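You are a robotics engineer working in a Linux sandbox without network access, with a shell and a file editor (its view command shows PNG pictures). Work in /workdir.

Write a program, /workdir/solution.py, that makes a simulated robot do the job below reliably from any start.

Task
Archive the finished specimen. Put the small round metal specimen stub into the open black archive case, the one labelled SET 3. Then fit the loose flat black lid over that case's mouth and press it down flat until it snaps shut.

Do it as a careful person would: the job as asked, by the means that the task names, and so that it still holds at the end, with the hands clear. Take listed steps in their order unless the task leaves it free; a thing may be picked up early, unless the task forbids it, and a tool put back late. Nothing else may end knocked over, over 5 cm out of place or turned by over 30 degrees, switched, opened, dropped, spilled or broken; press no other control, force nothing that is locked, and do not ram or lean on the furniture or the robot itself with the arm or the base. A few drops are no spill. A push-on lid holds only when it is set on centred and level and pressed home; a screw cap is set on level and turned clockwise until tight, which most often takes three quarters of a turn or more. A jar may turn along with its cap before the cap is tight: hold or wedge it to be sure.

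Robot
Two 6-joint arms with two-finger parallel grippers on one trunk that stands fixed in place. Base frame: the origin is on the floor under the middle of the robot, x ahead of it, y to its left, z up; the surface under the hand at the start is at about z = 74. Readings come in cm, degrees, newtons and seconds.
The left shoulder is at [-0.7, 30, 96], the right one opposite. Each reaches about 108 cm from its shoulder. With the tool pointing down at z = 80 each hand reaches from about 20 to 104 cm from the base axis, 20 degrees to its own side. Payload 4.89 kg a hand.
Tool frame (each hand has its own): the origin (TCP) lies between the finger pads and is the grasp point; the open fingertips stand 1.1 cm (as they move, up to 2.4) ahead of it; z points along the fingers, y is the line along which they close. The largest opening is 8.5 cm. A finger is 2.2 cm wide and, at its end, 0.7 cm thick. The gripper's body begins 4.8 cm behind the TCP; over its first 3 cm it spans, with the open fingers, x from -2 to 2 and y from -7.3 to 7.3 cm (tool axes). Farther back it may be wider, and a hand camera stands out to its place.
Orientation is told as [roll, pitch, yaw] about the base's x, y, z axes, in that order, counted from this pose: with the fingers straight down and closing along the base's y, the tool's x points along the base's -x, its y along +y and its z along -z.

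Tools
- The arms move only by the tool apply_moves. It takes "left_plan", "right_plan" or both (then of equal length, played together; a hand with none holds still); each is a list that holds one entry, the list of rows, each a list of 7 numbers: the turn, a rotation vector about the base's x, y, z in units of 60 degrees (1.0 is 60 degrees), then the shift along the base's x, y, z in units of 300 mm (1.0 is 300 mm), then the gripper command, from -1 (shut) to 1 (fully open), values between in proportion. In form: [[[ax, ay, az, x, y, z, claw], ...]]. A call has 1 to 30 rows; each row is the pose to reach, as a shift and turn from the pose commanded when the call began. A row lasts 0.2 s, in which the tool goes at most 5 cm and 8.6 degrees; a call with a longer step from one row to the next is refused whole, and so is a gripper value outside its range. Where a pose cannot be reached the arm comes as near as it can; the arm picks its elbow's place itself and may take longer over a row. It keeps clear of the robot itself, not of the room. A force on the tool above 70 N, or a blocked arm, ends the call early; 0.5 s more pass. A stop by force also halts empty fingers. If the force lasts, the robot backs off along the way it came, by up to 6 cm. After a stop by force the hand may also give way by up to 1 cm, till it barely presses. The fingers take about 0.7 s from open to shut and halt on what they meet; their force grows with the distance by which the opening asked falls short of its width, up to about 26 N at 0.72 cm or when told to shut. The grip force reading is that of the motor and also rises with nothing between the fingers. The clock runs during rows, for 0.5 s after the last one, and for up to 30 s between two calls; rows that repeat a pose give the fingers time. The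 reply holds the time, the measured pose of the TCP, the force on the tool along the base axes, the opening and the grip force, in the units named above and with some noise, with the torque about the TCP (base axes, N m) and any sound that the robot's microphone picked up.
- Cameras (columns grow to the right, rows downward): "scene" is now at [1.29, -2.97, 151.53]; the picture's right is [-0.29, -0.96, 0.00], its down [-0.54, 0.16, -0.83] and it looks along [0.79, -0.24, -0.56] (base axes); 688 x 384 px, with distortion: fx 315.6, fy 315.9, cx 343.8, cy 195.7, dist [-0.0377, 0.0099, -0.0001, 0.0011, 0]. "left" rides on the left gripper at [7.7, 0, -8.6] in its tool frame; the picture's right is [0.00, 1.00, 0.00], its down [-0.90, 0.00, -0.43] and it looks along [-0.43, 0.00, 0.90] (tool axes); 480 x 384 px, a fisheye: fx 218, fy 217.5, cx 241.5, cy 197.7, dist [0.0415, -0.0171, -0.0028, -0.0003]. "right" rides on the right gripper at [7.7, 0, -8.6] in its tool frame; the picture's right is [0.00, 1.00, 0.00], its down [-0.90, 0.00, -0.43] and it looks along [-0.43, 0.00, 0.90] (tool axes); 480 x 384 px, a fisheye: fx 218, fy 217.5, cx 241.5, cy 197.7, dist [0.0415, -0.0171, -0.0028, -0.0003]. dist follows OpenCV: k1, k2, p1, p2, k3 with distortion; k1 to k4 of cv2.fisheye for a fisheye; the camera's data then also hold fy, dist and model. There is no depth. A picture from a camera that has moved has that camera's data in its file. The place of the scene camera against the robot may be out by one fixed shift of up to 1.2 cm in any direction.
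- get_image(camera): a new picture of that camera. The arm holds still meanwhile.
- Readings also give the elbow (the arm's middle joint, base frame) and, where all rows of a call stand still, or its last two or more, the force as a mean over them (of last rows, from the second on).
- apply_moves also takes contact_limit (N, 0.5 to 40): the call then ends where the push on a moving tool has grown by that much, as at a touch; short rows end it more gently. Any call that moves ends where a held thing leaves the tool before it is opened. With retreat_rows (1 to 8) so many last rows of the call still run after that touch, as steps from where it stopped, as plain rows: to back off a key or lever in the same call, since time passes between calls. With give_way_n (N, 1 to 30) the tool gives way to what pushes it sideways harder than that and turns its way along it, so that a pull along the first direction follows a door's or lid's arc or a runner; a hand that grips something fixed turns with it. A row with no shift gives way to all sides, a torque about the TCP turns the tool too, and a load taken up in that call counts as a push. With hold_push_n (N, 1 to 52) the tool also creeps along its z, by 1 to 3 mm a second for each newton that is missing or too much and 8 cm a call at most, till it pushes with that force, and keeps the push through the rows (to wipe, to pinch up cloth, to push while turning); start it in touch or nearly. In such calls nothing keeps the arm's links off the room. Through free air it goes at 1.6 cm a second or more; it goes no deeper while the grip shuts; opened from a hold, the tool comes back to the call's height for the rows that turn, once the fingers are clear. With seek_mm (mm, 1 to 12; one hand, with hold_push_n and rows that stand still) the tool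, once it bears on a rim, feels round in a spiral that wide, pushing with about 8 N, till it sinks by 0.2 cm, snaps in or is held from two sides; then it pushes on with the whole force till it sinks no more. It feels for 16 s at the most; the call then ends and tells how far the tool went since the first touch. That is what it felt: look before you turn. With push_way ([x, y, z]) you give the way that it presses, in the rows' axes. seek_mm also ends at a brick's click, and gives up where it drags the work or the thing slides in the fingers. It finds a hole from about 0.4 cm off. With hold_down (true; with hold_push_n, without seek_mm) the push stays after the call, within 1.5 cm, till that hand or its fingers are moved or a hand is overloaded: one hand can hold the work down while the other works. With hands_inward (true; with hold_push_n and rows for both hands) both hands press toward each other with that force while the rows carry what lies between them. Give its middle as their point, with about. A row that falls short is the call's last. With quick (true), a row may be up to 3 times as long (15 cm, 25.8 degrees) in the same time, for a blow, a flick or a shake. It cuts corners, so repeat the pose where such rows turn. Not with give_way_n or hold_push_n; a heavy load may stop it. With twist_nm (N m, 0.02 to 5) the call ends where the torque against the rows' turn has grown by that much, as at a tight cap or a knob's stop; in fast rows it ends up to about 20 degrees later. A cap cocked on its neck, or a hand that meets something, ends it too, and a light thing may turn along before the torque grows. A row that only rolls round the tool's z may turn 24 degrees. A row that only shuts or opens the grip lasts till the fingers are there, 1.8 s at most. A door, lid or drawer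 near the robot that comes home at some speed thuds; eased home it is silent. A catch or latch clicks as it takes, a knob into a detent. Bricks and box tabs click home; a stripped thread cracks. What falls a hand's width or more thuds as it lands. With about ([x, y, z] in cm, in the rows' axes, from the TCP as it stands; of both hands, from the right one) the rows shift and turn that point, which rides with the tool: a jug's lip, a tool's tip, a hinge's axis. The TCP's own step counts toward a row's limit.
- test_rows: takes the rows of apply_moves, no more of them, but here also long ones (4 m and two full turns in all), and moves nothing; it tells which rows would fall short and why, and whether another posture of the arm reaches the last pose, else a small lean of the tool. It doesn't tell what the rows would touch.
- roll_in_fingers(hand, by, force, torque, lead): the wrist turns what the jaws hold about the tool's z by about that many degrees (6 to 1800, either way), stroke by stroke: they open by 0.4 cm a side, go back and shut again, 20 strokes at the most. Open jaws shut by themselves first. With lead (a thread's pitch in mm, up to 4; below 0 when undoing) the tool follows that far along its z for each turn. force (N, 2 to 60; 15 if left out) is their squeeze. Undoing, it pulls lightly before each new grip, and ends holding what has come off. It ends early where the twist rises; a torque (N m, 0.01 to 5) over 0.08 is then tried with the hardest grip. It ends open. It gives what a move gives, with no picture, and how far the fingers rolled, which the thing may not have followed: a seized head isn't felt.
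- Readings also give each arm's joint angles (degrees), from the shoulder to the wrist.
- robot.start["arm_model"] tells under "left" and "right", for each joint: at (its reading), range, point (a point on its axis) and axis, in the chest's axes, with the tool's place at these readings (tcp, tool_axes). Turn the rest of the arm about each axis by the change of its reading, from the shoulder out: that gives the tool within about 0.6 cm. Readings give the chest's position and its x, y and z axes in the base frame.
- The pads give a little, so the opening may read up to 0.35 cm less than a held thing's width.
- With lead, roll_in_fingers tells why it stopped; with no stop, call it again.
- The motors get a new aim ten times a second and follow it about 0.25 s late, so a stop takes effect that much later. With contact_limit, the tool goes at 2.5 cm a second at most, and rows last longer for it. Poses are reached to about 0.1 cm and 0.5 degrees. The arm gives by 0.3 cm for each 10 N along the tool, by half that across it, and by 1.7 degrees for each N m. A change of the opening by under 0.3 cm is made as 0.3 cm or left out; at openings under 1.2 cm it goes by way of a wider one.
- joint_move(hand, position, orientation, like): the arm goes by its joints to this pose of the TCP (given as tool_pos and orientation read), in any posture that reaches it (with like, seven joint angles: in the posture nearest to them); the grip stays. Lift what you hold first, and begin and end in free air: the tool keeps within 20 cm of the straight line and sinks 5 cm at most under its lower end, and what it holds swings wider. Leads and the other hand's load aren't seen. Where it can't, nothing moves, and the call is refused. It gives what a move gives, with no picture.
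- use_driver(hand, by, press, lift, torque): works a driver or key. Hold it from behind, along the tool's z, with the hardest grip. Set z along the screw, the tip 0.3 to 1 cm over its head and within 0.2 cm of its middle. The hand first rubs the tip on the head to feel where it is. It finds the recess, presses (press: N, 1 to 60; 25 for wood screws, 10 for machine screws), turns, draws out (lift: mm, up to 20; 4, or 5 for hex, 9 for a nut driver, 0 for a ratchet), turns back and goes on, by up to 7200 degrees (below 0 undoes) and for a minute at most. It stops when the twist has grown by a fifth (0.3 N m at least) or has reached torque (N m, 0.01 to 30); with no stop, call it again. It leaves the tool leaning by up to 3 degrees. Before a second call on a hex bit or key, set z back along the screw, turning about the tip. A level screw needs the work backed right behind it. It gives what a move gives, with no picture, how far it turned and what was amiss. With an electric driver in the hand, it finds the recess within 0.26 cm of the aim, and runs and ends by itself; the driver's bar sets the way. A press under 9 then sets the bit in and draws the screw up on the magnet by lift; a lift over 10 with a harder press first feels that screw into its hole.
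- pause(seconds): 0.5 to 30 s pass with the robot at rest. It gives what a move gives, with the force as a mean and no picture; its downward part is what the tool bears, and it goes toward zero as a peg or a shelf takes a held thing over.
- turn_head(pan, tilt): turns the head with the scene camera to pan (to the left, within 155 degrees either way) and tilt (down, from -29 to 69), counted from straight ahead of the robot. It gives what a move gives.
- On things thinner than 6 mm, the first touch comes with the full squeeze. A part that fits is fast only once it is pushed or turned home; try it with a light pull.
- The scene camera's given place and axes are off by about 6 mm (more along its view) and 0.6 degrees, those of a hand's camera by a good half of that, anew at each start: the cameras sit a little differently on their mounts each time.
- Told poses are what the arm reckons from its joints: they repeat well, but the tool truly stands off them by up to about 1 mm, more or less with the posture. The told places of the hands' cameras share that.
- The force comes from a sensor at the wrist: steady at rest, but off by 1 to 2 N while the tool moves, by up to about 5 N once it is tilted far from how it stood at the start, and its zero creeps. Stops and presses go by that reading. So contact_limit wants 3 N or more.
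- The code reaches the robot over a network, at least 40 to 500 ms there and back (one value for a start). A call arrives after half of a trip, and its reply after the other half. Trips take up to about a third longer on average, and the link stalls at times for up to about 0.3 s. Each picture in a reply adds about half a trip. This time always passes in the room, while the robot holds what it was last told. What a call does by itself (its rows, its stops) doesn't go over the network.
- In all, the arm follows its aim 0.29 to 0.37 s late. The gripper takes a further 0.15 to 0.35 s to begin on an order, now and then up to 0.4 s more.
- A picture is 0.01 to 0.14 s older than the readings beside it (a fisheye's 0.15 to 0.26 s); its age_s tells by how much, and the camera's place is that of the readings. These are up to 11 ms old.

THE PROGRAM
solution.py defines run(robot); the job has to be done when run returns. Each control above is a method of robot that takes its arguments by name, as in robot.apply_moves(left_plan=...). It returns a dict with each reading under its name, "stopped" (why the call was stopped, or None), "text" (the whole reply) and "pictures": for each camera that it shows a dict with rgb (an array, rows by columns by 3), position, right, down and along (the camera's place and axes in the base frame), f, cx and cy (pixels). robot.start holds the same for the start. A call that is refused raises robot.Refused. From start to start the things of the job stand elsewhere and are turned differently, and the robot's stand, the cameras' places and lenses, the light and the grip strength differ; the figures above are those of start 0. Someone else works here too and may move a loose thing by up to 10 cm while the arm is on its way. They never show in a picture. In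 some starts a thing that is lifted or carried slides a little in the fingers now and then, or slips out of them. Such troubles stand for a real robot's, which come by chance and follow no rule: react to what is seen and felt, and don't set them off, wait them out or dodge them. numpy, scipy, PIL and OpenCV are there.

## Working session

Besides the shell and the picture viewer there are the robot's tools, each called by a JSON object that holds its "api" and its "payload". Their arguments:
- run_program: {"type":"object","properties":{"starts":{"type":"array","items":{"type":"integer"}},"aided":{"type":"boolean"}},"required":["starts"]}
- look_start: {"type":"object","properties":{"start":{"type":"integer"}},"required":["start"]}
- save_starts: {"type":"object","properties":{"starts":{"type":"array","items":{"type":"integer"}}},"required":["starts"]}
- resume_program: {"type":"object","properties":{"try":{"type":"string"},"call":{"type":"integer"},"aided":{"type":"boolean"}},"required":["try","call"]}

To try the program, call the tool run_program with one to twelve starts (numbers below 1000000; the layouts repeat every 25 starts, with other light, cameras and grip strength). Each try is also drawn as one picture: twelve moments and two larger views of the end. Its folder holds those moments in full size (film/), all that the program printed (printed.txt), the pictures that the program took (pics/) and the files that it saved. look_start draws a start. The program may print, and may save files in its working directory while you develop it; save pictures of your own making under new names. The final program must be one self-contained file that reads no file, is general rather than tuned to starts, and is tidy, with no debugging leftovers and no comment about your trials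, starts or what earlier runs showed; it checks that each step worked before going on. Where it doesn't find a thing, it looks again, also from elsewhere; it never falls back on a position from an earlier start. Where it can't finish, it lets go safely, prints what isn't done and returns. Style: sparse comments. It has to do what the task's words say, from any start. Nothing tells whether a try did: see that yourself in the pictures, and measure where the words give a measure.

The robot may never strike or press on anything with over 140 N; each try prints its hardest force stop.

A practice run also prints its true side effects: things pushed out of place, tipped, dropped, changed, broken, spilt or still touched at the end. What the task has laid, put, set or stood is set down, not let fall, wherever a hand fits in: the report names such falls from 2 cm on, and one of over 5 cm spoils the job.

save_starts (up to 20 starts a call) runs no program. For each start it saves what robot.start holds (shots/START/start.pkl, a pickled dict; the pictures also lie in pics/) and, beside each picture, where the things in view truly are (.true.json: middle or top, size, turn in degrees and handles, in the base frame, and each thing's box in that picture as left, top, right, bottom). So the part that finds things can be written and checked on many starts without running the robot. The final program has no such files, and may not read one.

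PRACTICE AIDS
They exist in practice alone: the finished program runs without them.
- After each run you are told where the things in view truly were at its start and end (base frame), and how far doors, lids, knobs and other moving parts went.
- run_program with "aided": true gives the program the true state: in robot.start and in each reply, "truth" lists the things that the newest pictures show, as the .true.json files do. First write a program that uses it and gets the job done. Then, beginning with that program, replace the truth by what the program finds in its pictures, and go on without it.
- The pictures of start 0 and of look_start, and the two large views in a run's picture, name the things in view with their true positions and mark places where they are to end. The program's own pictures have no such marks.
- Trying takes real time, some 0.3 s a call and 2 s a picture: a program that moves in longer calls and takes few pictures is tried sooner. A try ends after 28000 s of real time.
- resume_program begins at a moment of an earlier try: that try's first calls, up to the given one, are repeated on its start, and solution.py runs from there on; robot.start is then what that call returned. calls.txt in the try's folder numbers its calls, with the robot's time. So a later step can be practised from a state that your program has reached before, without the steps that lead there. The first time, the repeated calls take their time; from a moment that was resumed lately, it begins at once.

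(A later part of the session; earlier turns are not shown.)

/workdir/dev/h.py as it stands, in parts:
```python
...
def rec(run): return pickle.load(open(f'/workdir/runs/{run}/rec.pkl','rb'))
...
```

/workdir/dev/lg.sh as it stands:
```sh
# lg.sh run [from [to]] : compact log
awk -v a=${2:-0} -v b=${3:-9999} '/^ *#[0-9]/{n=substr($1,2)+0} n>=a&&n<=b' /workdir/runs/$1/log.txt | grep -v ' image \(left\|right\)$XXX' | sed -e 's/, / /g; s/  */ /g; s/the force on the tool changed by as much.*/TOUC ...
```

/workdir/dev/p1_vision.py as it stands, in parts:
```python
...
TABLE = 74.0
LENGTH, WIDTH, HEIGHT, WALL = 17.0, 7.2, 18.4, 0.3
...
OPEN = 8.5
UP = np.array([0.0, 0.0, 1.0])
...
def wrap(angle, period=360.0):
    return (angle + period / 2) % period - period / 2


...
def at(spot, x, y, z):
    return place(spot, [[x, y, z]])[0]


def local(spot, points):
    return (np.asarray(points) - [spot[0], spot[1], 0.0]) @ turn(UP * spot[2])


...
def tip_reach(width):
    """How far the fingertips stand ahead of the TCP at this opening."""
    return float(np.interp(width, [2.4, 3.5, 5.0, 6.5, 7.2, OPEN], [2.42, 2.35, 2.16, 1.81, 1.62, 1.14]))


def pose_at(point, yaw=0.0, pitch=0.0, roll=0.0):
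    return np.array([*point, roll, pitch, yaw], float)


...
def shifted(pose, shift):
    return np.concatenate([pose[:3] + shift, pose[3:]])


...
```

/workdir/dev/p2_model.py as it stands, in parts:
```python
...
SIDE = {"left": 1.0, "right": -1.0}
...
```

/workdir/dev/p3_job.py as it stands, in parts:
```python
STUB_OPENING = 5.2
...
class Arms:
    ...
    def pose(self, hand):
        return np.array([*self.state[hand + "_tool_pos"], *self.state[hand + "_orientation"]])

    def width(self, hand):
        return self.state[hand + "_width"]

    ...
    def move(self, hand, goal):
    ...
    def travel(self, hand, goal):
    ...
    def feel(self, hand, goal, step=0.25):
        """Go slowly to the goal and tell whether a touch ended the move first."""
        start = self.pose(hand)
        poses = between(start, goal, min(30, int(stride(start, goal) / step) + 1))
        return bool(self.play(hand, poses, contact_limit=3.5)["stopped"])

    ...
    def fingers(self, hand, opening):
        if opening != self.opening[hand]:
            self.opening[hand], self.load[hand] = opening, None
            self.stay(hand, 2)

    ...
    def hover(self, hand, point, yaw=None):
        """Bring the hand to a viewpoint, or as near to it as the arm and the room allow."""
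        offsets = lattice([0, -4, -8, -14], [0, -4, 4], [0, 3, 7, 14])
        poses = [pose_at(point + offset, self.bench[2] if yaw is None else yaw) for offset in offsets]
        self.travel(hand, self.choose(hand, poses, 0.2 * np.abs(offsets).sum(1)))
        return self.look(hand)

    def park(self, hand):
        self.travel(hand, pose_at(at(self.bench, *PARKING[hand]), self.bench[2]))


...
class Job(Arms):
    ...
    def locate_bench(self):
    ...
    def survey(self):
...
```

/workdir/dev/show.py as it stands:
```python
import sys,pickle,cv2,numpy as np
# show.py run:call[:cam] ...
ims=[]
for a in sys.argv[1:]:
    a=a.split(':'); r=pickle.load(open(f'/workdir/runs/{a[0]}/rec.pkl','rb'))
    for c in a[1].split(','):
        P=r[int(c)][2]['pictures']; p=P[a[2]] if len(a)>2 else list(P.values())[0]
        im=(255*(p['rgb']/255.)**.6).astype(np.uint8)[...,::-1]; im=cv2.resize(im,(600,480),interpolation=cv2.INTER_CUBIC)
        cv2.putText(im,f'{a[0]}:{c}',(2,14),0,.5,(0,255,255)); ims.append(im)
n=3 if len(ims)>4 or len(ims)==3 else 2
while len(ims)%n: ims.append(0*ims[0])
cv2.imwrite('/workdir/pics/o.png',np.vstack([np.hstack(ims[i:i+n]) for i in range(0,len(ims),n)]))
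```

```bash
cd /workdir/dev; bash lg.sh 024_start10 15
```

```text
 #15 t27.0 r [78.81 -34.77 105.94] [-0.2 0.2 -1.8] w8.53 g0.1 F[0.2 -0.5 0.0] 
 #16 t31.7 r [78.85 -29.79 101.33] [0.1 0.0 87.7] w8.53 g0.0 F[0.4 -0.4 0.2] 
 #17 image right
 #18 t36.7 r [81.22 -22.83 99.44] [0.1 0.0 -1.6] w8.53 g0.1 F[0.0 -0.1 0.0] 
 #19 image right
calibrated 4 [ 79.33 -34.66 92.4 -0. -0. -1.64] [-0.09 0.16 0.6 -0.17 0.58 -0.11]
bench [ 54.31 -37.37 0.78]
 #20 t39.9 r [66.19 -31.23 115.96] [0.0 -0.1 0.7] w8.53 g0.1 F[0.3 -0.1 0.0] 
 #21 t41.5 l [82.19 21.43 112.97] [-0.2 0.0 1.0] w5.25 g0.0 F[-0.3 -0.7 0.0] 
 #22 t46.0 l [72.96 11.08 82.56] [0.2 -20.1 -59.7] w5.25 g0.1 F[-0.2 -0.7 -0.4] 
 #23 image left
spot stub [74.41 8.77 74.9 ] 0.75
 #24 t47.5 l [73.45 10.42 80.35] [0.1 -20.0 -60.2] w5.25 g0.0 F[-0.8 -0.5 0.2] 
 #25 t50.1 l [74.04 9.45 76.98] [0.0 -19.9 -60.1] w5.25 g0.0 F[-0.3 -0.6 -0.2] CL 
 #26 t51.8 l [74.04 9.45 76.98] [0.0 -19.9 -60.1] w2.44 g43.8 F[-0.4 -0.6 0.2] 
 #27 t52.9 l [74.0 9.35 78.38] [0.0 -19.9 -60.1] w2.44 g43.9 F[-0.5 -0.7 -0.7] 
 #28 t54.6 l [61.39 8.47 78.46] [0.2 -20.0 -60.1] w0.0 g35.5 F[0.2 -0.7 0.1] row 6  the held thing left the tool; the commanded pose is now the measured one 
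 #29 t56.1 pause r [66.19 -31.22 115.97] [0.0 0.0 0.7] w8.53 g0.1 F[0.2 -0.2 -0.2] ['seconds'] 
LOST stub [ 8.03 45.15 76.58]
MISHAP the stub slipped out of the left hand
 #30 t58.2 l [61.38 8.47 78.46] [0.0 -19.9 -60.1] w8.47 g0.0 F[0.0 -0.5 -0.2] 
 #31 t62.7 l [61.68 7.88 100.02] [0.4 0.0 0.8] w8.47 g0.0 F[-0.5 -0.2 0.0] 
 #32 image left
spot stub [63.45 7.53 74.9 ] 0.87
 #33 t68.1 l [65.4 34.8 114.0] [0.0 -0.2 0.7] w8.47 g0.0 F[-0.3 -0.5 -0.2] 
 #34 t69.6 r [66.19 -31.22 115.97] [0.0 0.0 0.7] w5.25 g0.0 F[0.6 0.1 0.0] 
 #35 t72.1 r [62.23 -27.25 115.99] [0.0 -20.2 -14.8] w5.25 g0.1 F[0.4 0.6 0.7] 
 #36 t76.5 r [60.67 8.26 82.53] [-0.1 -20.0 -15.0] w5.25 g0.0 F[-0.1 0.5 0.3] 
 #37 image right
spot stub [64.07 7.47 74.9 ] 0.73
 #38 t78.0 r [62.18 7.97 80.37] [-0.1 -20.0 -15.0] w5.25 g0.0 F[-0.2 0.3 0.5] 
 #39 t80.6 r [63.41 7.66 76.88] [0.3 -20.0 -15.2] w5.25 g0.1 F[0.0 0.1 0.4] CL 
 #40 t82.3 r [63.42 7.62 76.97] [0.4 -20.0 -15.2] w2.44 g44.1 F[0.1 0.3 0.7] 
 #41 t83.4 r [63.28 7.67 78.37] [-0.2 -20.0 -15.0] w2.44 g43.4 F[0.0 0.6 0.0] 
insertion [ 79.94 -34.68 85.6 8. 0. -91.64]
 #42 t86.2 r [58.82 -3.3 82.75] [-0.1 -20.0 -15.0] w2.44 g43.1 F[-0.2 1.0 0.2] 
 #43 t87.9 r [59.95 -7.26 82.71] [-0.1 -16.2 -28.3] w0.0 g35.3 F[0.0 0.6 0.5] row 7  the held thing left the tool; the commanded pose is now the measured one 
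 #44 t89.5 pause r [59.94 -7.28 82.72] [-0.1 -16.4 -28.3] w0.0 g35.4 F[-0.1 0.4 0.7] ['seconds'] 
LOST stub [ 6.53 29.74 80.8 ]
MISHAP the stub slipped out of the right hand
 #45 t91.5 r [59.94 -7.28 82.72] [-0.1 -16.4 -28.3] w8.53 g0.0 F[0.1 0.4 0.6] 
 #46 t94.4 r [60.4 -7.55 99.99] [0.1 0.3 0.8] w8.53 g0.1 F[0.2 -0.1 -0.2] 
 #47 image right
spot stub [59.02 -9.99 74.9 ] 0.27
 #48 t98.8 r [66.04 -15.3 110.04] [-0.2 -0.1 0.7] w8.53 g0.0 F[0.3 0.3 0.0] 
 #49 image right
spot stub [71. 38.78 74.9 ] 0.19
 #50 t103.5 r [58.77 2.79 103.94] [-0.2 -0.1 0.7] w8.53 g0.0 F[-0.1 -0.2 0.0] 
 #51 image right
spot stub [58.82 -9.74 74.9 ] 0.23
 #52 t109.4 r [66.18 -31.19 116.08] [0.3 -0.1 0.8] w8.53 g0.1 F[0.0 -0.2 -0.2] 
 #53 t111.6 l [63.54 18.78 104.0] [0.0 0.1 0.8] w8.47 g0.1 F[-0.3 -0.2 -0.6] 
 #54 image left
spot stub [58.54 -9.65 74.9 ] 0.2
 #55 t116.2 l [65.37 34.78 114.04] [-0.1 0.1 0.8] w8.47 g0.0 F[0.1 -0.4 0.0] 
 #56 t117.4 r [68.28 -33.28 111.96] [0.0 0.2 0.8] w8.53 g0.0 F[0.2 -0.4 0.3] 
 #57 image right
spot stub [67.21 38.05 74.9 ] 0.18
 #58 t121.4 r [84.15 -28.92 112.0] [0.0 0.3 0.9] w8.53 g0.0 F[0.4 -0.5 0.0] 
 #59 image right
spot stub [ 73.29 -14.32 74.9 ] 0.23
 #60 t125.6 r [66.17 -31.22 115.98] [-0.2 -0.2 0.8] w8.53 g0.0 F[0.4 -0.3 -0.1] 
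 #61 t128.0 l [79.43 20.94 112.95] [0.0 -0.1 0.7] w8.47 g0.1 F[-0.8 0.0 -0.2] 
 #62 image left
spot stub [71.01 39.26 74.9 ] 0.21
 #63 t132.8 l [75.17 47.0 110.03] [-0.1 -0.2 0.7] w8.47 g0.0 F[-0.7 -0.2 -0.1] 
 #64 image left
spot stub [68.39 34.52 74.9 ] 0.18
 #65 t136.4 l [75.18 47.0 110.03] [0.0 -0.2 0.7] w5.19 g0.1 F[-0.6 -0.4 -0.2] 
 #66 t142.1 l [56.97 -9.37 109.97] [-0.1 -9.9 -89.6] w5.19 g0.0 F[-0.6 -0.3 -0.2] 
 #67 t144.9 l [59.04 -8.59 82.8] [0.1 -9.9 -90.2] w5.19 g0.1 F[-1.0 -0.3 0.1] 
 #68 image left
spot stub [59.18 -9.62 74.9 ] 0.22
 #69 t146.4 l [59.14 -8.63 80.42] [0.1 -9.9 -90.2] w5.19 g0.0 F[-0.5 -0.4 0.4] 
 #70 t149.0 l [59.12 -9.31 76.89] [-0.1 -10.4 -89.7] w5.19 g0.0 F[-0.6 -0.2 0.3] CL 
 #71 t150.9 l [59.22 -9.28 76.91] [-0.1 -10.4 -89.7] w1.8 g43.7 F[-0.5 -0.6 0.5] 
 #72 t151.9 l [59.16 -9.24 78.37] [0.1 -9.9 -90.2] w1.8 g44.1 F[-0.3 -0.2 -0.6] 
 #73 t153.9 l [56.76 2.66 78.35] [0.1 -9.9 -90.2] w1.8 g43.4 F[-0.2 -0.8 0.2] 
 #74 t155.3 l [61.74 8.04 78.32] [0.0 -9.9 -90.2] w1.8 g44.2 F[-0.7 -0.3 0.0] 
 #75 t158.3 l [61.67 8.04 77.09] [0.0 -9.9 -89.7] w1.8 g43.0 F[-0.2 -0.6 0.2] CL row 12  TOUCH
 #76 t159.8 pause r [66.2 -31.19 115.98] [-0.2 -0.2 0.8] w8.53 g0.0 F[0.2 -0.4 -0.2] ['seconds'] 
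 #77 t161.3 l [61.6 8.08 77.1] [0.0 -9.9 -89.7] w3.77 g0.1 F[-0.5 -0.7 0.1] 
 #78 t162.8 l [61.63 9.12 82.96] [0.1 -9.9 -89.7] w3.77 g0.1 F[-0.5 0.0 0.1] 
 #79 t168.0 l [65.35 34.76 114.04] [0.0 0.0 0.4] w3.77 g0.2 F[-0.3 -0.3 -0.2] 
 #80 t169.7 r [66.2 -31.2 115.98] [-0.2 -0.2 0.8] w5.25 g0.2 F[0.1 0.1 0.0] 
 #81 t174.4 r [58.84 7.75 82.55] [0.2 -19.9 -0.2] w5.25 g0.0 F[-0.1 0.0 0.5] 
 #82 image right
spot stub [60.78 6.72 74.9 ] 0.44
 #83 t176.0 r [58.0 6.68 82.62] [-0.2 -19.8 0.4] w5.25 g0.2 F[0.4 0.6 -0.1] 
 #84 image right
spot stub [60.74 6.7 74.9 ] 0.39
 #85 t177.4 r [58.74 6.66 80.26] [0.1 -20.4 -0.2] w5.25 g0.0 F[-0.3 0.8 0.6] 
 #86 t180.1 r [59.99 6.74 76.96] [0.2 -19.9 -0.3] w5.25 g0.0 F[0.0 0.4 0.3] CL 
 #87 t181.8 r [60.0 6.73 76.96] [0.0 -19.8 -0.2] w2.44 g44.2 F[0.3 0.4 0.7] 
 #88 t182.8 r [60.0 6.74 78.44] [0.0 -19.8 0.3] w2.44 g43.5 F[-0.1 0.7 -0.2] 
insertion [ 79.94 -34.68 85.6 8. 0. -91.64]
 #89 t185.8 r [61.91 -9.34 82.72] [0.0 -19.9 0.3] w2.44 g44.3 F[-0.5 0.8 -0.1] 
 #90 t191.5 r [65.14 -26.13 82.69] [-0.3 -0.2 -91.4] w2.44 g44.1 F[0.9 -0.4 -0.2] 
 #91 t192.6 r [67.98 -26.48 87.99] [-0.2 -0.2 -91.9] w0.0 g34.7 F[-0.2 -0.6 0.0] row 4  the held thing left the tool; the commanded pose is now the measured one 
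 #92 t194.2 pause r [67.99 -26.47 87.98] [-0.2 -0.2 -91.9] w0.0 g34.9 F[-0.5 -0.2 -0.4] ['seconds'] 
LOST stub [13.82 10.71 85.98]
MISHAP the stub slipped out of the right hand
 #93 t196.3 r [67.99 -26.47 87.98] [-0.2 -0.2 -91.9] w8.53 g0.1 F[-0.2 -0.4 -0.5] 
 #94 t201.1 r [67.99 -26.45 99.99] [0.2 -0.1 0.9] w8.53 g0.0 F[-0.1 -0.1 -0.4] 
 #95 image right
spot stub [ 65.55 -22.33 74.9 ] 0.67
 #96 t205.5 r [67.99 -26.45 99.98] [0.2 -0.1 0.8] w5.25 g0.0 F[0.3 -0.4 -0.3] 
 #97 t210.7 r [67.44 -25.87 100.0] [-0.3 -9.6 89.7] w5.25 g0.0 F[0.2 0.0 -0.1] 
 #98 t213.0 r [65.58 -23.74 82.79] [0.0 -10.3 90.2] w5.25 g0.0 F[0.1 -0.1 -0.3] 
 #99 image right
spot stub [ 65.54 -22.03 74.9 ] 0.52
 #100 t214.7 r [65.53 -23.06 80.41] [0.0 -10.2 90.2] w5.25 g0.1 F[0.1 0.1 -0.2] 
 #101 t217.3 r [65.58 -22.28 76.85] [0.2 -9.8 90.1] w5.25 g0.0 F[0.3 -0.5 -0.4] CL 
 #102 t219.0 r [65.56 -22.32 76.87] [0.2 -9.8 89.7] w2.44 g43.9 F[0.3 -0.1 -0.5] 
 #103 t220.1 r [65.5 -22.44 78.33] [0.2 -9.8 90.2] w2.44 g43.9 F[0.1 0.0 -1.0] 
insertion [ 79.94 -34.68 85.6 8. 0. -91.64]
 #104 t225.5 r [65.4 -24.29 80.59] [-0.2 -5.2 -0.8] w2.44 g44.0 F[0.2 0.1 -0.2] 
 #105 t230.3 r [65.13 -26.16 82.63] [0.2 -0.1 -91.4] w2.44 g44.4 F[0.4 -0.5 -0.3] 
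 #106 t232.6 r [74.15 -27.13 99.31] [0.2 -0.1 -91.4] w2.44 g44.1 F[0.2 -0.4 -0.4] 
 #107 t234.1 r [77.9 -34.32 99.24] [7.5 0.1 -91.7] w0.0 g32.0 F[0.4 0.3 0.2] row 5  the held thing left the tool; the commanded pose is now the measured one thud
 #108 t235.7 pause r [77.88 -34.31 99.23] [7.6 0.1 -91.7] w0.0 g31.9 F[-0.2 0.3 0.1] ['seconds'] 
LOST stub [23.88 2.73 97.25]
MISHAP the stub slipped out of the right hand
 #109 t237.7 r [77.89 -34.31 99.23] [7.6 0.1 -91.7] w8.53 g0.1 F[0.2 0.4 0.1] 
 #110 t243.0 r [78.2 -30.33 100.01] [0.1 0.1 0.8] w8.53 g0.0 F[0.3 -0.4 0.0] 
 #111 image right
spot stub [ 87.38 -29.51 74.9 ] 0.23
 #112 t247.2 r [84.09 -28.92 111.99] [-0.4 0.1 0.7] w8.53 g0.2 F[-0.2 -0.2 -0.7] 
 #113 image right
spot stub [ 87.57 -29.53 74.9 ] 0.28
 #114 t251.7 r [68.31 -33.27 111.96] [0.1 0.0 0.6] w8.53 g0.1 F[0.6 -0.3 -0.6] 
 #115 image right
spot stub [69.51 38.05 74.9 ] 0.19
 #116 t256.2 r [65.99 -15.18 110.07] [0.0 0.0 1.0] w8.53 g0.1 F[0.1 -0.5 0.3] 
 #117 image right
spot stub [ 85.23 -29.73 74.9 ] 0.21
 #118 t261.3 r [58.76 2.75 103.99] [0.0 0.0 1.0] w8.53 g0.0 F[0.4 0.0 -0.1] 
 #119 image right
spot stub [70.87 39.04 74.9 ] 0.21
 #120 t267.6 r [66.25 -31.25 115.98] [0.3 0.0 0.5] w8.53 g0.1 F[0.5 0.1 -0.4] 
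 #121 t269.4 l [65.34 34.75 114.04] [0.0 0.0 0.4] w8.53 g0.1 F[-0.9 -0.8 0.3] 
 #122 t271.7 l [63.55 18.68 104.02] [0.2 0.0 0.8] w8.53 g0.1 F[-0.8 0.1 0.1] 
 #123 image left
spot stub [ 66.89 -15.32 79. ] 0.19
 #124 t276.5 l [79.53 21.06 112.94] [-0.3 0.3 0.9] w8.53 g0.2 F[-0.9 -0.1 0.0] 
 #125 image left
spot stub [79.03 15.41 74.9 ] 0.19
 #126 t282.0 l [75.18 46.93 110.08] [-0.1 -0.4 0.9] w8.53 g0.1 F[-1.0 -0.4 0.0] 
 #127 image left
spot stub [70.85 40.09 74.9 ] 0.18
MISHAP no hand can get at the stub
MISHAP no hand can get at the stub
MISHAP no hand can get at the stub
MISHAP no hand can get at the stub
MISHAP no hand can get at the stub
MISHAP no hand can get at the stub
MISHAP no hand can get at the stub
MISHAP no hand can get at the stub
 #128 t286.8 l [65.33 34.76 113.97] [0.1 0.0 0.4] w8.53 g0.1 F[-0.6 -0.1 -0.1] 
```

```bash
cd /workdir/dev; python3 sm.py 019; python3 sm.py 022; python3 show.py 024_start5:66,68,71,90,96,115
```

```text
019_start0 !the hand is not in the case's mouth; !the hand is not in the case's mouth; !the hand is not in the case's mouth; !the hand is not in the case's mouth; !the hand is not in the case's mouth
019_start1 seat [ 0.04 0.04 -0.09 -0.02 0.28 -0.14]; snap 20.8
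019_start2 SLIP#24 l 4.6s 27cm; SLIP#56 r 18.0s 68cm; !the right hand missed the stub; !the right hand missed the stub; !the right hand missed the stub
019_start3 !the right hand missed the stub; seat [ 0.02 0.04 -0.1 0.22 -0.02 -0.05]; snap 22.9
019_start4 SLIP#58 r 3.8s 14cm; SLIP#72 r 1.6s 3cm; seat [-0.01 -0.04 -0.06 0. 0.08 0.12]; snap 21.5
019_start5 SLIP#41 r 4.5s 11cm; !the stub is not where it was seen; !the stub is not where it was seen; !the stub is not where it was seen; !the stub is not where it was seen
022_start0 !the left hand missed the stub; seat [ 0.01 -0.04 0.1 -0.21 -0.08 -0.3 ]; !the lid did not snap; !the case was not seen beside the lid; !the case was not seen beside the lid; !the case was not seen beside the lid; !the case was not seen beside the lid; !the case was not seen beside the lid; !the case was not seen beside the lid; !the case was not seen beside the lid
022_start2 SLIP#47 r 17.5s 68cm stub [23.72 6.98 87.11]; SLIP#60 r 2.9s 10cm lid [ 9.47 22.04 87.47]; seat [-0.01 0. -0.06 0.18 0.16 0.06]; snap 33.8
022_start5 !the lid's place in the hand was not seen; !the lid's place in the hand was not seen; !the lid's place in the hand was not seen; !the lid's place in the hand was not seen; !the lid's place in the hand was not seen; !the lid's place in the hand was not seen; !the lid's place in the hand was not seen; !the lid's place in the hand was not seen
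022_start6 seat [ 0.02 0.02 0.58 0.06 0.09 -0.31]; snap 19.5
022_start7 seat [-0.02 0.02 -0.02 -0.23 -0.18 0.08]; snap 31.7
022_start8 seat [ 0.02 0. -0.03 -0.1 -0.07 -0.05]; snap 22.8
022_start9 seat [-0.01 0.03 -0.09 -0.14 -0.11 -0.06]; snap 21.8
022_start10 SLIP#72 r 9.1s 48cm lid [22.89 6.98 96.31]; !the lid is not where it was seen; !the lid is not where it was seen; !the right arm was stopped on its way; !the lid is not where it was seen; !the right arm was stopped on its way; !the lid is not where it was seen; !the lid is not where it was seen
022_start12 !the left hand missed the stub; !the stub is not where it was seen; !the lid's place in the hand was not seen; !the lid's place in the hand was not seen; !the lid's place in the hand was not seen; !the lid's place in the hand was not seen; !the lid's place in the hand was not seen; seat [ 0.01 -0.01 -0.09 -0.18 -0.18 -0.17]; snap 34.9
022_start13 SLIP#42 r 9.9s 42cm stub [ 9.68 10.21 97.93]; !the right arm did not get where it was sent; SLIP#58 r 8.8s 26cm stub [13.78 13.78 97.91]; !the stub is not where it was seen; !the stub is not where it was seen; !the stub is not where it was seen; seat [ 0.02 -0.02 -0.08 -0.21 0.14 0.01]; snap 22.4
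```

View /workdir/pics/o.png

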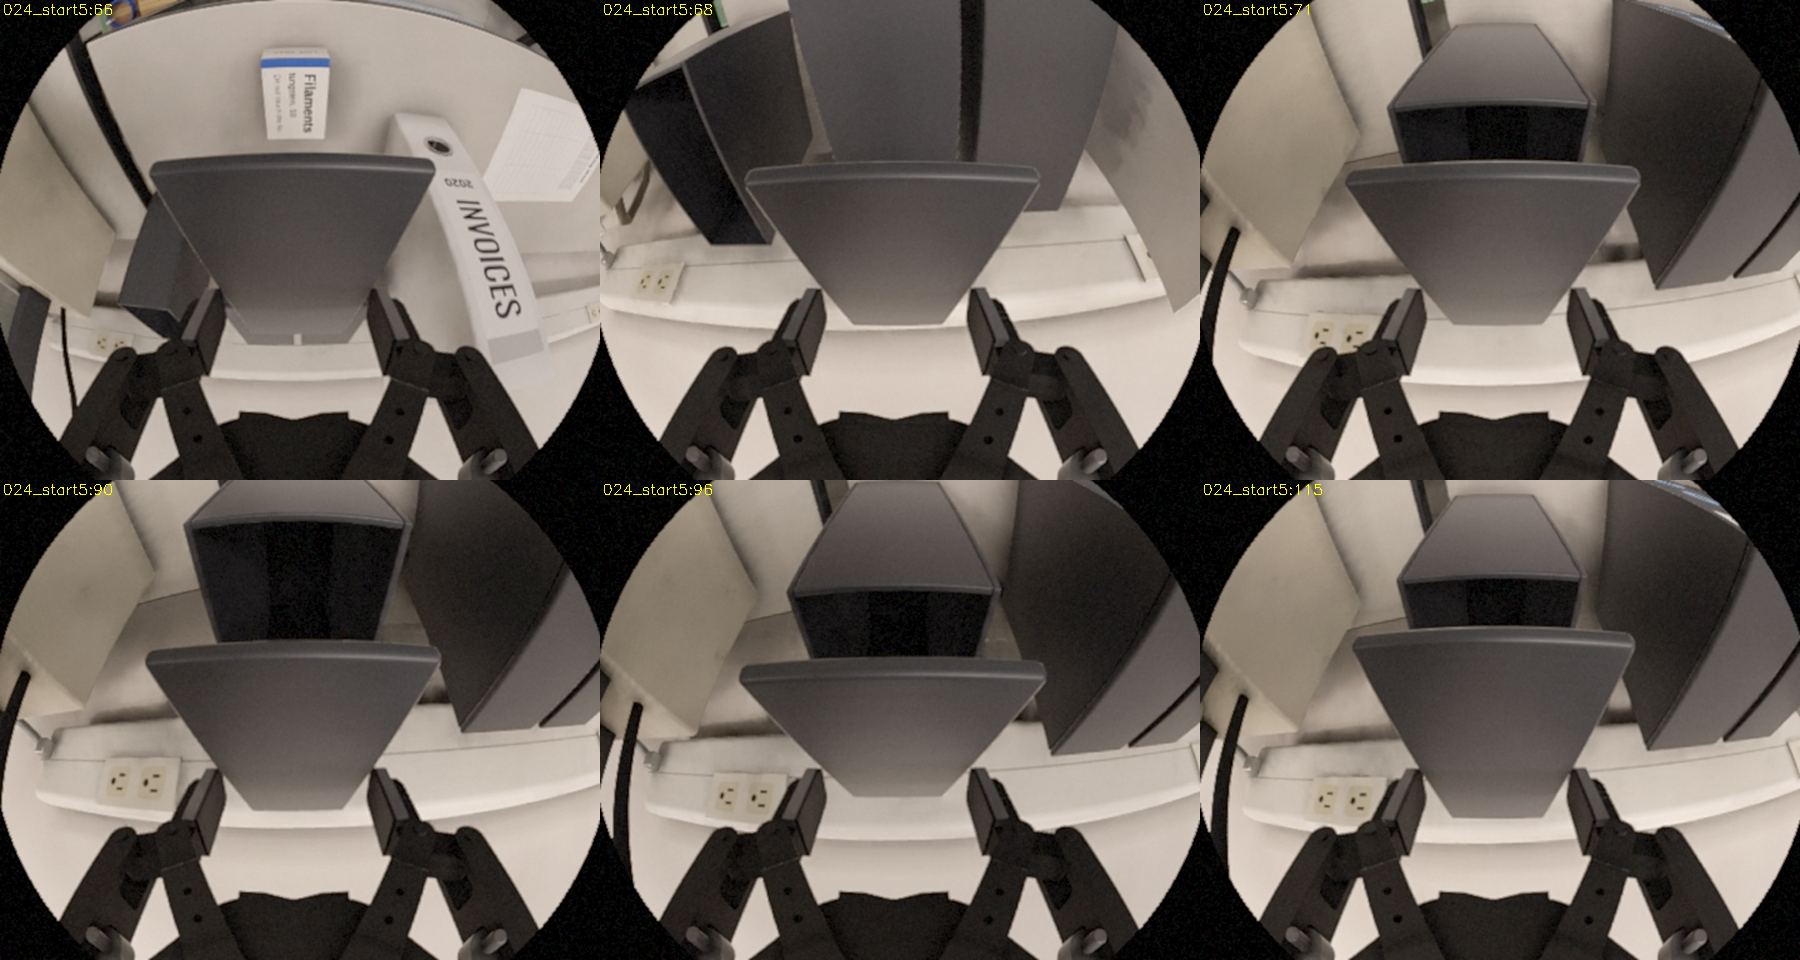

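```bash
cd /workdir/dev; cat mkx.sh; cat x2.py | head -50; cat h.py; python3 - <<'E'
import pickle,glob
r=pickle.load(open(glob.glob('/workdir/runs/023_*')[0]+'/rec.pkl','rb'))
for k in r[3:8]:
    print(k[0], k[2].keys())
print([t for t in r[5][2]['truth']][:3])
E
```

```text
cd /workdir/dev; (cat p1_vision.py p2_model.py p3_job.py; echo; cat $1; cat spy.py) > ../solution.py; python3 -m py_compile ../solution.py
def run(robot):
    J = Job(robot)
    J.move("left", pose_at((35, 45, 124)))
    J.move("right", pose_at((45, -25, 128)))
    J.state = robot.turn_head(pan=-12, tilt=12)
    J.move("right", pose_at((36, -10, 134), 75))
    for w in (8.5, 5.2, 2.4, 0):
        J.fingers("right", w); J.look("scene")
    J.move("right", pose_at((36, -10, 134), -12))
    for w in (0, 2.4, 5.2, 8.5):
        J.fingers("right", w); J.look("scene")
exec(open('/workdir/dev/p1_vision.py').read()); exec(open('/workdir/dev/p2_model.py').read()); exec(open('/workdir/dev/p3_job.py').read())
from cam import truth, save
import pickle,time,re,glob
def log(*a): print(*a)
np.set_printoptions(precision=2,suppress=True,linewidth=200)
def rec(run): return pickle.load(open(f'/workdir/runs/{run}/rec.pkl','rb'))
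def mount(run):
    m=re.search(r'calibrated.*\] \[(.*)\]',open(f'/workdir/runs/{run}/log.txt').read())
    return np.array(m.group(1).split(),float) if m else np.zeros(6)
def getview(run,c,r=None,cal=True):
    r=r or rec(run); k=c
    while r[k][0]=='get_image': k-=1
    class R: start=r[k][2]
    J=Job(R); cam=r[c][1]['camera']
    if cal: J.mount['right']=mount(run)
    return J.view(cam,r[c][2]['pictures'][cam])
def draw(view,faces,s=2,pts=None):
    im=cv2.resize((255*(view.lens['rgb']/255.)**.6).astype(np.uint8),None,fx=s,fy=s,interpolation=cv2.INTER_CUBIC)
    for f,col in zip(faces,((255,0,0),(0,255,0),(0,128,255))):
        if f is None: continue
        u,v,_=view.pixels(place(f,outline(0,0,0.7)[0]))
        for a,b in zip(u,v): cv2.circle(im,(int(a*s+s/2),int(b*s+s/2)),1,col,-1)
    return im
turn_head dict_keys(['stopped', 'text', 'time_s', 'left_tool_pos', 'left_orientation', 'left_contact_force', 'left_wrist_torque', 'left_width', 'left_gripper_force', 'left_joint angles', 'left_elbow', 'right_tool_pos', 'right_orientation', 'right_contact_force', 'right_wrist_torque', 'right_width', 'right_gripper_force', 'right_joint angles', 'right_elbow', 'chest position', 'chest axes', 'head pan, tilt', 'truth', 'pictures'])
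apply_moves dict_keys(['stopped', 'text', 'time_s', 'left_tool_pos', 'left_orientation', 'left_contact_force', 'left_wrist_torque', 'left_width', 'left_gripper_force', 'left_joint angles', 'left_elbow', 'right_tool_pos', 'right_orientation', 'right_contact_force', 'right_wrist_torque', 'right_width', 'right_gripper_force', 'right_joint angles', 'right_elbow', "right joints allow a turn about the tool's z of", 'chest position', 'chest axes', 'head pan, tilt', 'truth', 'pictures'])
get_image dict_keys(['stopped', 'text', 'taken', 'truth', 'pictures'])
apply_moves dict_keys(['stopped', 'text', 'time_s', 'left_tool_pos', 'left_orientation', 'left_contact_force', 'left_mean force', 'left_wrist_torque', 'left_width', 'left_gripper_force', 'left_joint angles', 'left_elbow', 'right_tool_pos', 'right_orientation', 'right_contact_force', 'right_mean force', 'right_wrist_torque', 'right_width', 'right_gripper_force', 'right_joint angles', 'right_elbow', "right joints allow a turn about the tool's z of", 'chest position', 'chest axes', 'head pan, tilt', 'truth', 'pictures'])
get_image dict_keys(['stopped', 'text', 'taken', 'truth', 'pictures'])
[{'name': 'specimen stub', 'centre': [84.7, 21.2, 74.9], 'size': [2.5, 2.5, 1.8], 'yaw': 99.0, 'tilt': 0, 'foot_top_z': [74.0, 75.8]}, {'name': 'slide archive case', 'centre': [75.0, -17.4, 83.2], 'size': [7.2, 17.0, 18.4], 'yaw': -90.0, 'tilt': 0, 'foot_top_z': [74.0, 92.4]}]
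```

```bash
cd /workdir/dev; cat > x3.py <<'E'
def run(robot):
    J = Job(robot)
    J.survey()
    def lidtruth():
        g = robot.get_image(camera="right")
        L = [t for t in g["truth"] if t["name"].endswith("case lid") and t["centre"][2] < 91]
        return L[0] if L else None
    n = 0
    for g in range(8):
        J.fingers("right", OPEN)
        J.hover("right", at(J.bench, 11, 22, 92))
        t = lidtruth()
        if t is None or t["tilt"] > 2: print("gone", t); return
        lid = pose_at((*t["centre"][:2], t["centre"][2] + .3), wrap(t["yaw"] + 90, 180))
        grasp = shifted(lid, UP * (tip_reach(WIDTH) - (3.0 if lid[2] > 77 else 0.48)))
        J.move("right", shifted(grasp, 5 * UP)); J.move("right", grasp); J.grasp("right", "lid")
        t0 = J.state["time_s"]; last = None; d = 0
        try:
            while n < 45:
                n += 1
                goal = pose_at(at(J.bench, 10, 22, grasp[2] + (2 if n % 2 else 10)), J.bench[2])
                d += np.linalg.norm(goal[:3] - J.pose("right")[:3])
                J.move("right", goal)
                t = lidtruth()
                rel = np.array([*(np.array(t["centre"]) - J.pose("right")[:3]), t["tilt"], t["yaw"]])
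                if last is None or np.abs(rel - last).max() > 0.25 + 0.8 * (np.abs(rel - last)[:3].max() < .25):
                    print(f"  t {J.state['time_s'] - t0:.1f} d {d:.0f}", rel, J.width("right")); last = rel
            print(f"held to the end {J.state['time_s'] - t0:.1f} d {d:.0f}")
            return
        except Mishap as e:
            print(f"t {J.state['time_s'] - t0:.1f} d {d:.0f}", e); J.perch = None
E
bash mkx.sh x3.py
```

```text
(no output)
```

{"api": "run_program", "payload": {"starts": [10,5,2], "aided": true}}

```text
start 10: the program ran to its end; ended at 114 s after 115 calls; force stops 0; side effects: archive case/cap is still touched; picture: runs/025_start10/film.png
truly, at the start (base frame, cm): specimen stub middle [74.6, 8.6, 74.9], turned -20.0 degrees; slide archive case middle [79.4, -34.6, 83.2], turned 88.0 degrees; sputter coater power switch middle [54.3, -55.0, 88.5], turned to -0.0 degrees (shut 0.0, open 36.0); sputter coater lid middle [72.8, -64.5, 115.4], turned to -0.0 degrees (shut 0.0, open 88.0); sputter coater pump button middle [46.7, -58.0, 80.7], slid to -0.0 (shut 0.0, open 0.3); sputter coater timer knob middle [54.7, -67.0, 88.0], turned to 0.0 degrees (shut 0.0, open 180.0)
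truly, at the end (base frame, cm): specimen stub middle [74.6, 8.6, 74.9], turned -20.0 degrees; slide archive case middle [79.4, -34.6, 83.2], turned 88.0 degrees; slide archive case lid middle [64.2, -15.3, 77.8], turned -89.0 degrees; filament box middle [64.0, -15.0, 75.7], turned 0.0 degrees; slide archive case middle [85.0, -19.2, 83.2], turned -90.0 degrees; slide archive case middle [85.0, -11.0, 83.2], turned -90.0 degrees; ring binder middle [79.0, -0.5, 88.5], turned -90.0 degrees; slide archive case lid middle [85.0, -19.2, 92.7], turned -90.0 degrees; slide archive case lid middle [85.0, -11.0, 92.7], turned -90.0 degrees; printed sheet middle [69.0, 27.0, 74.0], its own corners [[59.7, 12.0, 74.1], [81.2, 14.2, 74.0], [78.3, 42.0, 74.0], [56.8, 39.7, 74.0]], 100% lying open; long carton middle [68.5, 16.0, 50.5], turned -90.0 degrees; plastic tower top drawer middle [75.7, 16.0, 49.6], slid to 0.0 (shut 0.0, open 26.0)
truly, parts that move: sputter coater power switch turns from 0 (shut) to 36 (open) degrees: -0 at the start, -0 to -0 on the way, -0 at the end; sputter coater lid turns from 0 (shut) to 88 (open) degrees: -0 at the start, -0 to -0 on the way, -0 at the end; sputter coater pump button slides from 0 (shut) to 3 (open) mm: -0 at the start, -0 to -0 on the way, -0 at the end; sputter coater timer knob turns from 0 (shut) to 180 (open) degrees: 0 at the start, 0 to 0 on the way, 0 at the end; plastic tower top drawer slides from 0 (shut) to 260 (open) mm: 0 at the start, 0 to 0 on the way, 0 at the end
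  t 1.1 d 2 [  0.01  -0.03   1.06   0.   -89.  ] 7.16
  t 36.6 d 187 [  0.04  -0.02   0.69   0.   -89.  ] 7.16
  t 41.2 d 211 [  0.07  -0.03   0.12   0.   -89.  ] 7.16
  t 45.8 d 235 [  0.09   0.05  -0.18   1.   -89.  ] 7.16
  t 52.2 d 267 [  0.04   0.07  -0.77   1.   -89.  ] 7.19
held to the end 69.1 d 356

start 5: the program ran to its end; ended at 151 s after 124 calls; force stops 0; side effects: archive case/cap is still touched; picture: runs/025_start5/film.png
truly, at the start (base frame, cm): specimen stub middle [67.7, 17.4, 74.9], turned -62.0 degrees; slide archive case middle [82.4, -24.1, 83.2], turned 84.0 degrees; sputter coater lid middle [67.8, -54.5, 115.4], turned to -0.0 degrees (shut 0.0, open 88.0); sputter coater power switch middle [49.3, -45.0, 88.5], turned to -0.0 degrees (shut 0.0, open 36.0); ring binder middle [74.0, 9.5, 88.5], turned -90.0 degrees; slide archive case lid middle [80.0, -1.0, 92.7], turned -90.0 degrees; sputter coater timer knob middle [49.7, -57.0, 88.0], turned to 0.0 degrees (shut 0.0, open 180.0); sputter coater pump button middle [41.8, -48.0, 80.7], slid to -0.0 (shut 0.0, open 0.3); slide archive case lid middle [80.0, -9.2, 92.7], turned -90.0 degrees; slide archive case lid middle [59.0, -5.0, 77.8], turned -90.0 degrees
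truly, at the end (base frame, cm): specimen stub middle [67.7, 17.4, 74.9], turned -62.0 degrees; slide archive case middle [82.4, -24.1, 83.2], turned 84.0 degrees; slide archive case lid middle [59.3, -5.1, 79.8], turned -90.0 degrees; filament box middle [59.1, -4.8, 75.7], turned 0.0 degrees; slide archive case middle [80.0, -1.0, 83.2], turned -90.0 degrees; slide archive case middle [80.0, -9.2, 83.2], turned -90.0 degrees; ring binder middle [74.0, 9.5, 88.5], turned -90.0 degrees; slide archive case lid middle [80.0, -1.0, 92.7], turned -90.0 degrees; slide archive case lid middle [80.0, -9.2, 92.7], turned -90.0 degrees; printed sheet middle [64.0, 37.0, 74.0], its own corners [[54.7, 22.0, 74.1], [76.2, 24.3, 74.0], [73.3, 52.0, 74.0], [51.8, 49.7, 74.0]], 100% lying open; long carton middle [63.5, 26.0, 50.5], turned -90.0 degrees; plastic tower top drawer middle [70.7, 26.0, 49.6], slid to 0.0 (shut 0.0, open 26.0)
truly, parts that move: sputter coater lid turns from 0 (shut) to 88 (open) degrees: -0 at the start, -0 to -0 on the way, -0 at the end; sputter coater power switch turns from 0 (shut) to 36 (open) degrees: -0 at the start, -0 to -0 on the way, -0 at the end; sputter coater timer knob turns from 0 (shut) to 180 (open) degrees: 0 at the start, 0 to 0 on the way, 0 at the end; sputter coater pump button slides from 0 (shut) to 3 (open) mm: -0 at the start, -0 to -0 on the way, -0 at the end; plastic tower top drawer slides from 0 (shut) to 260 (open) mm: 0 at the start, 0 to 0 on the way, 0 at the end
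  t 1.2 d 2 [ -0.02   0.03   1.08   0.   -90.  ] 7.16
  t 12.8 d 50 [  0.06   0.09   0.71   0.   -90.  ] 7.16
  t 51.5 d 211 [ -0.06   0.02   0.08   0.   -90.  ] 7.16
  t 53.4 d 219 [  0.04   0.05  -0.55   1.   -90.  ] 7.16
  t 55.4 d 227 [  0.01   0.    -1.     0.   -90.  ] 7.2
  t 68.9 d 282 [ -0.04   0.08  -1.37   0.   -90.  ] 7.2
t 82.5 d 336 the right arm met something on its way
  t 1.8 d 10 [  0.09   0.01   1.09   1.   -90.  ] 7.16
held to the end 3.8 d 18

start 2: the program ran to its end; ended at 127 s after 120 calls; force stops 0; side effects: archive case/cap is still touched; picture: runs/025_start2/film.png
truly, at the start (base frame, cm): specimen stub middle [95.6, 33.3, 74.9], turned 17.0 degrees; slide archive case middle [77.8, -25.1, 83.2], turned 81.0 degrees; sputter coater lid middle [72.8, -59.5, 115.4], turned to -0.0 degrees (shut 0.0, open 88.0); sputter coater power switch middle [54.3, -50.0, 88.5], turned to -0.0 degrees (shut 0.0, open 36.0); slide archive case lid middle [85.0, -14.2, 92.7], turned -90.0 degrees
truly, at the end (base frame, cm): specimen stub middle [95.6, 33.3, 74.9], turned 17.0 degrees; slide archive case middle [77.8, -25.1, 83.2], turned 81.0 degrees; slide archive case lid middle [64.0, -10.0, 79.8], turned -90.0 degrees; filament box middle [64.0, -10.0, 75.7], turned 0.0 degrees; slide archive case middle [85.0, -6.0, 83.2], turned -90.0 degrees; slide archive case middle [85.0, -14.2, 83.2], turned -90.0 degrees; ring binder middle [79.0, 4.5, 88.5], turned -90.0 degrees; slide archive case lid middle [85.0, -6.0, 92.7], turned -90.0 degrees; slide archive case lid middle [85.0, -14.2, 92.7], turned -90.0 degrees; printed sheet middle [69.0, 32.0, 74.0], its own corners [[59.7, 17.0, 74.1], [81.2, 19.2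, 74.0], [78.3, 47.0, 74.0], [56.8, 44.7, 74.0]], 100% lying open; long carton middle [68.5, 21.0, 50.5], turned -90.0 degrees; plastic tower top drawer middle [75.7, 21.0, 49.6], slid to 0.0 (shut 0.0, open 26.0)
truly, parts that move: sputter coater lid turns from 0 (shut) to 88 (open) degrees: -0 at the start, -0 to -0 on the way, -0 at the end; sputter coater power switch turns from 0 (shut) to 36 (open) degrees: -0 at the start, -0 to -0 on the way, -0 at the end; sputter coater timer knob turns from 0 (shut) to 180 (open) degrees: 0 at the start, 0 to 0 on the way, 0 at the end; sputter coater pump button slides from 0 (shut) to 3 (open) mm: -0 at the start, -0 to -0 on the way, -0 at the end; plastic tower top drawer slides from 0 (shut) to 260 (open) mm: 0 at the start, 0 to 0 on the way, 0 at the end
  t 1.1 d 2 [  0.02   0.01   1.04   0.   -90.  ] 7.15
  t 25.6 d 123 [  0.     0.06   0.54   0.   -90.  ] 7.15
  t 59.4 d 291 [ -0.02  -0.01   0.25   1.   -90.  ] 7.15
  t 61.0 d 299 [ -0.04  -0.02  -0.18   0.   -90.  ] 7.15
  t 62.6 d 307 [  0.02   0.06  -0.67   0.   -90.  ] 7.15
  t 64.2 d 315 [  0.04  -0.02  -1.02   0.   -90.  ] 7.2
t 65.8 d 323 the right arm met something on its way
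  t 1.8 d 10 [ -0.04   0.02   1.1    0.   -89.  ] 7.15
held to the end 6.6 d 34
```

```bash
cd /workdir/dev; cat > x4.py <<'E'
def run(robot):
    J = Job(robot)
    J.locate_bench()
    for hand in SIDE:
        if J.pose(hand)[2] < 119: J.move(hand, shifted(J.pose(hand), UP * (120 - J.pose(hand)[2])))
    J.park("right")
    def tr():
        g = robot.get_image(camera="left")
        L = [t for t in g["truth"] if t["name"].endswith("stub")]
        return L[0] if L else None
    n = 0
    for g in range(10):
        J.fingers("left", STUB_OPENING)
        J.hover("left", at(J.bench, 24, 58, 100))
        t = tr()
        if t is None: print("gone"); return
        yaw = 0 if t["tilt"] < 20 else wrap(t["yaw"], 180)
        if local(J.bench, t["centre"])[1] < 50: yaw = -70
        grasp = pose_at((*t["centre"][:2], TABLE + 0.12 + 2.42), yaw)
        J.travel("left", shifted(grasp, 5 * UP)); J.feel("left", grasp, 0.4); J.grasp("left", "stub")
        print("grasp", t["tilt"], J.pose("left"), J.state["left_contact_force"], J.width("left"))
        t0 = J.state["time_s"]; last = None; d = 0
        try:
            while n < 50:
                n += 1
                goal = pose_at(at(J.bench, 24, 58 + 7 * (n % 2), grasp[2] + 2.5), yaw)
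                d += np.linalg.norm(goal[:3] - J.pose("left")[:3])
                J.move("left", goal)
                t = tr()
                rel = np.array([*(np.array(t["centre"]) - J.pose("left")[:3]), t["tilt"]])
                if last is None or np.abs(rel - last)[:3].max() > 0.2 or abs(rel[3] - last[3]) > 3:
                    print(f"  t {J.state['time_s'] - t0:.1f} d {d:.0f}", rel, J.width("left")); last = rel
            print(f"held to the end {J.state['time_s'] - t0:.1f} d {d:.0f}")
            return
        except Mishap as e:
            print(f"t {J.state['time_s'] - t0:.1f} d {d:.0f}", e); J.perch = None
Job.dropped = lambda *a: None
E
bash mkx.sh x4.py
```

```text
(no output)
```

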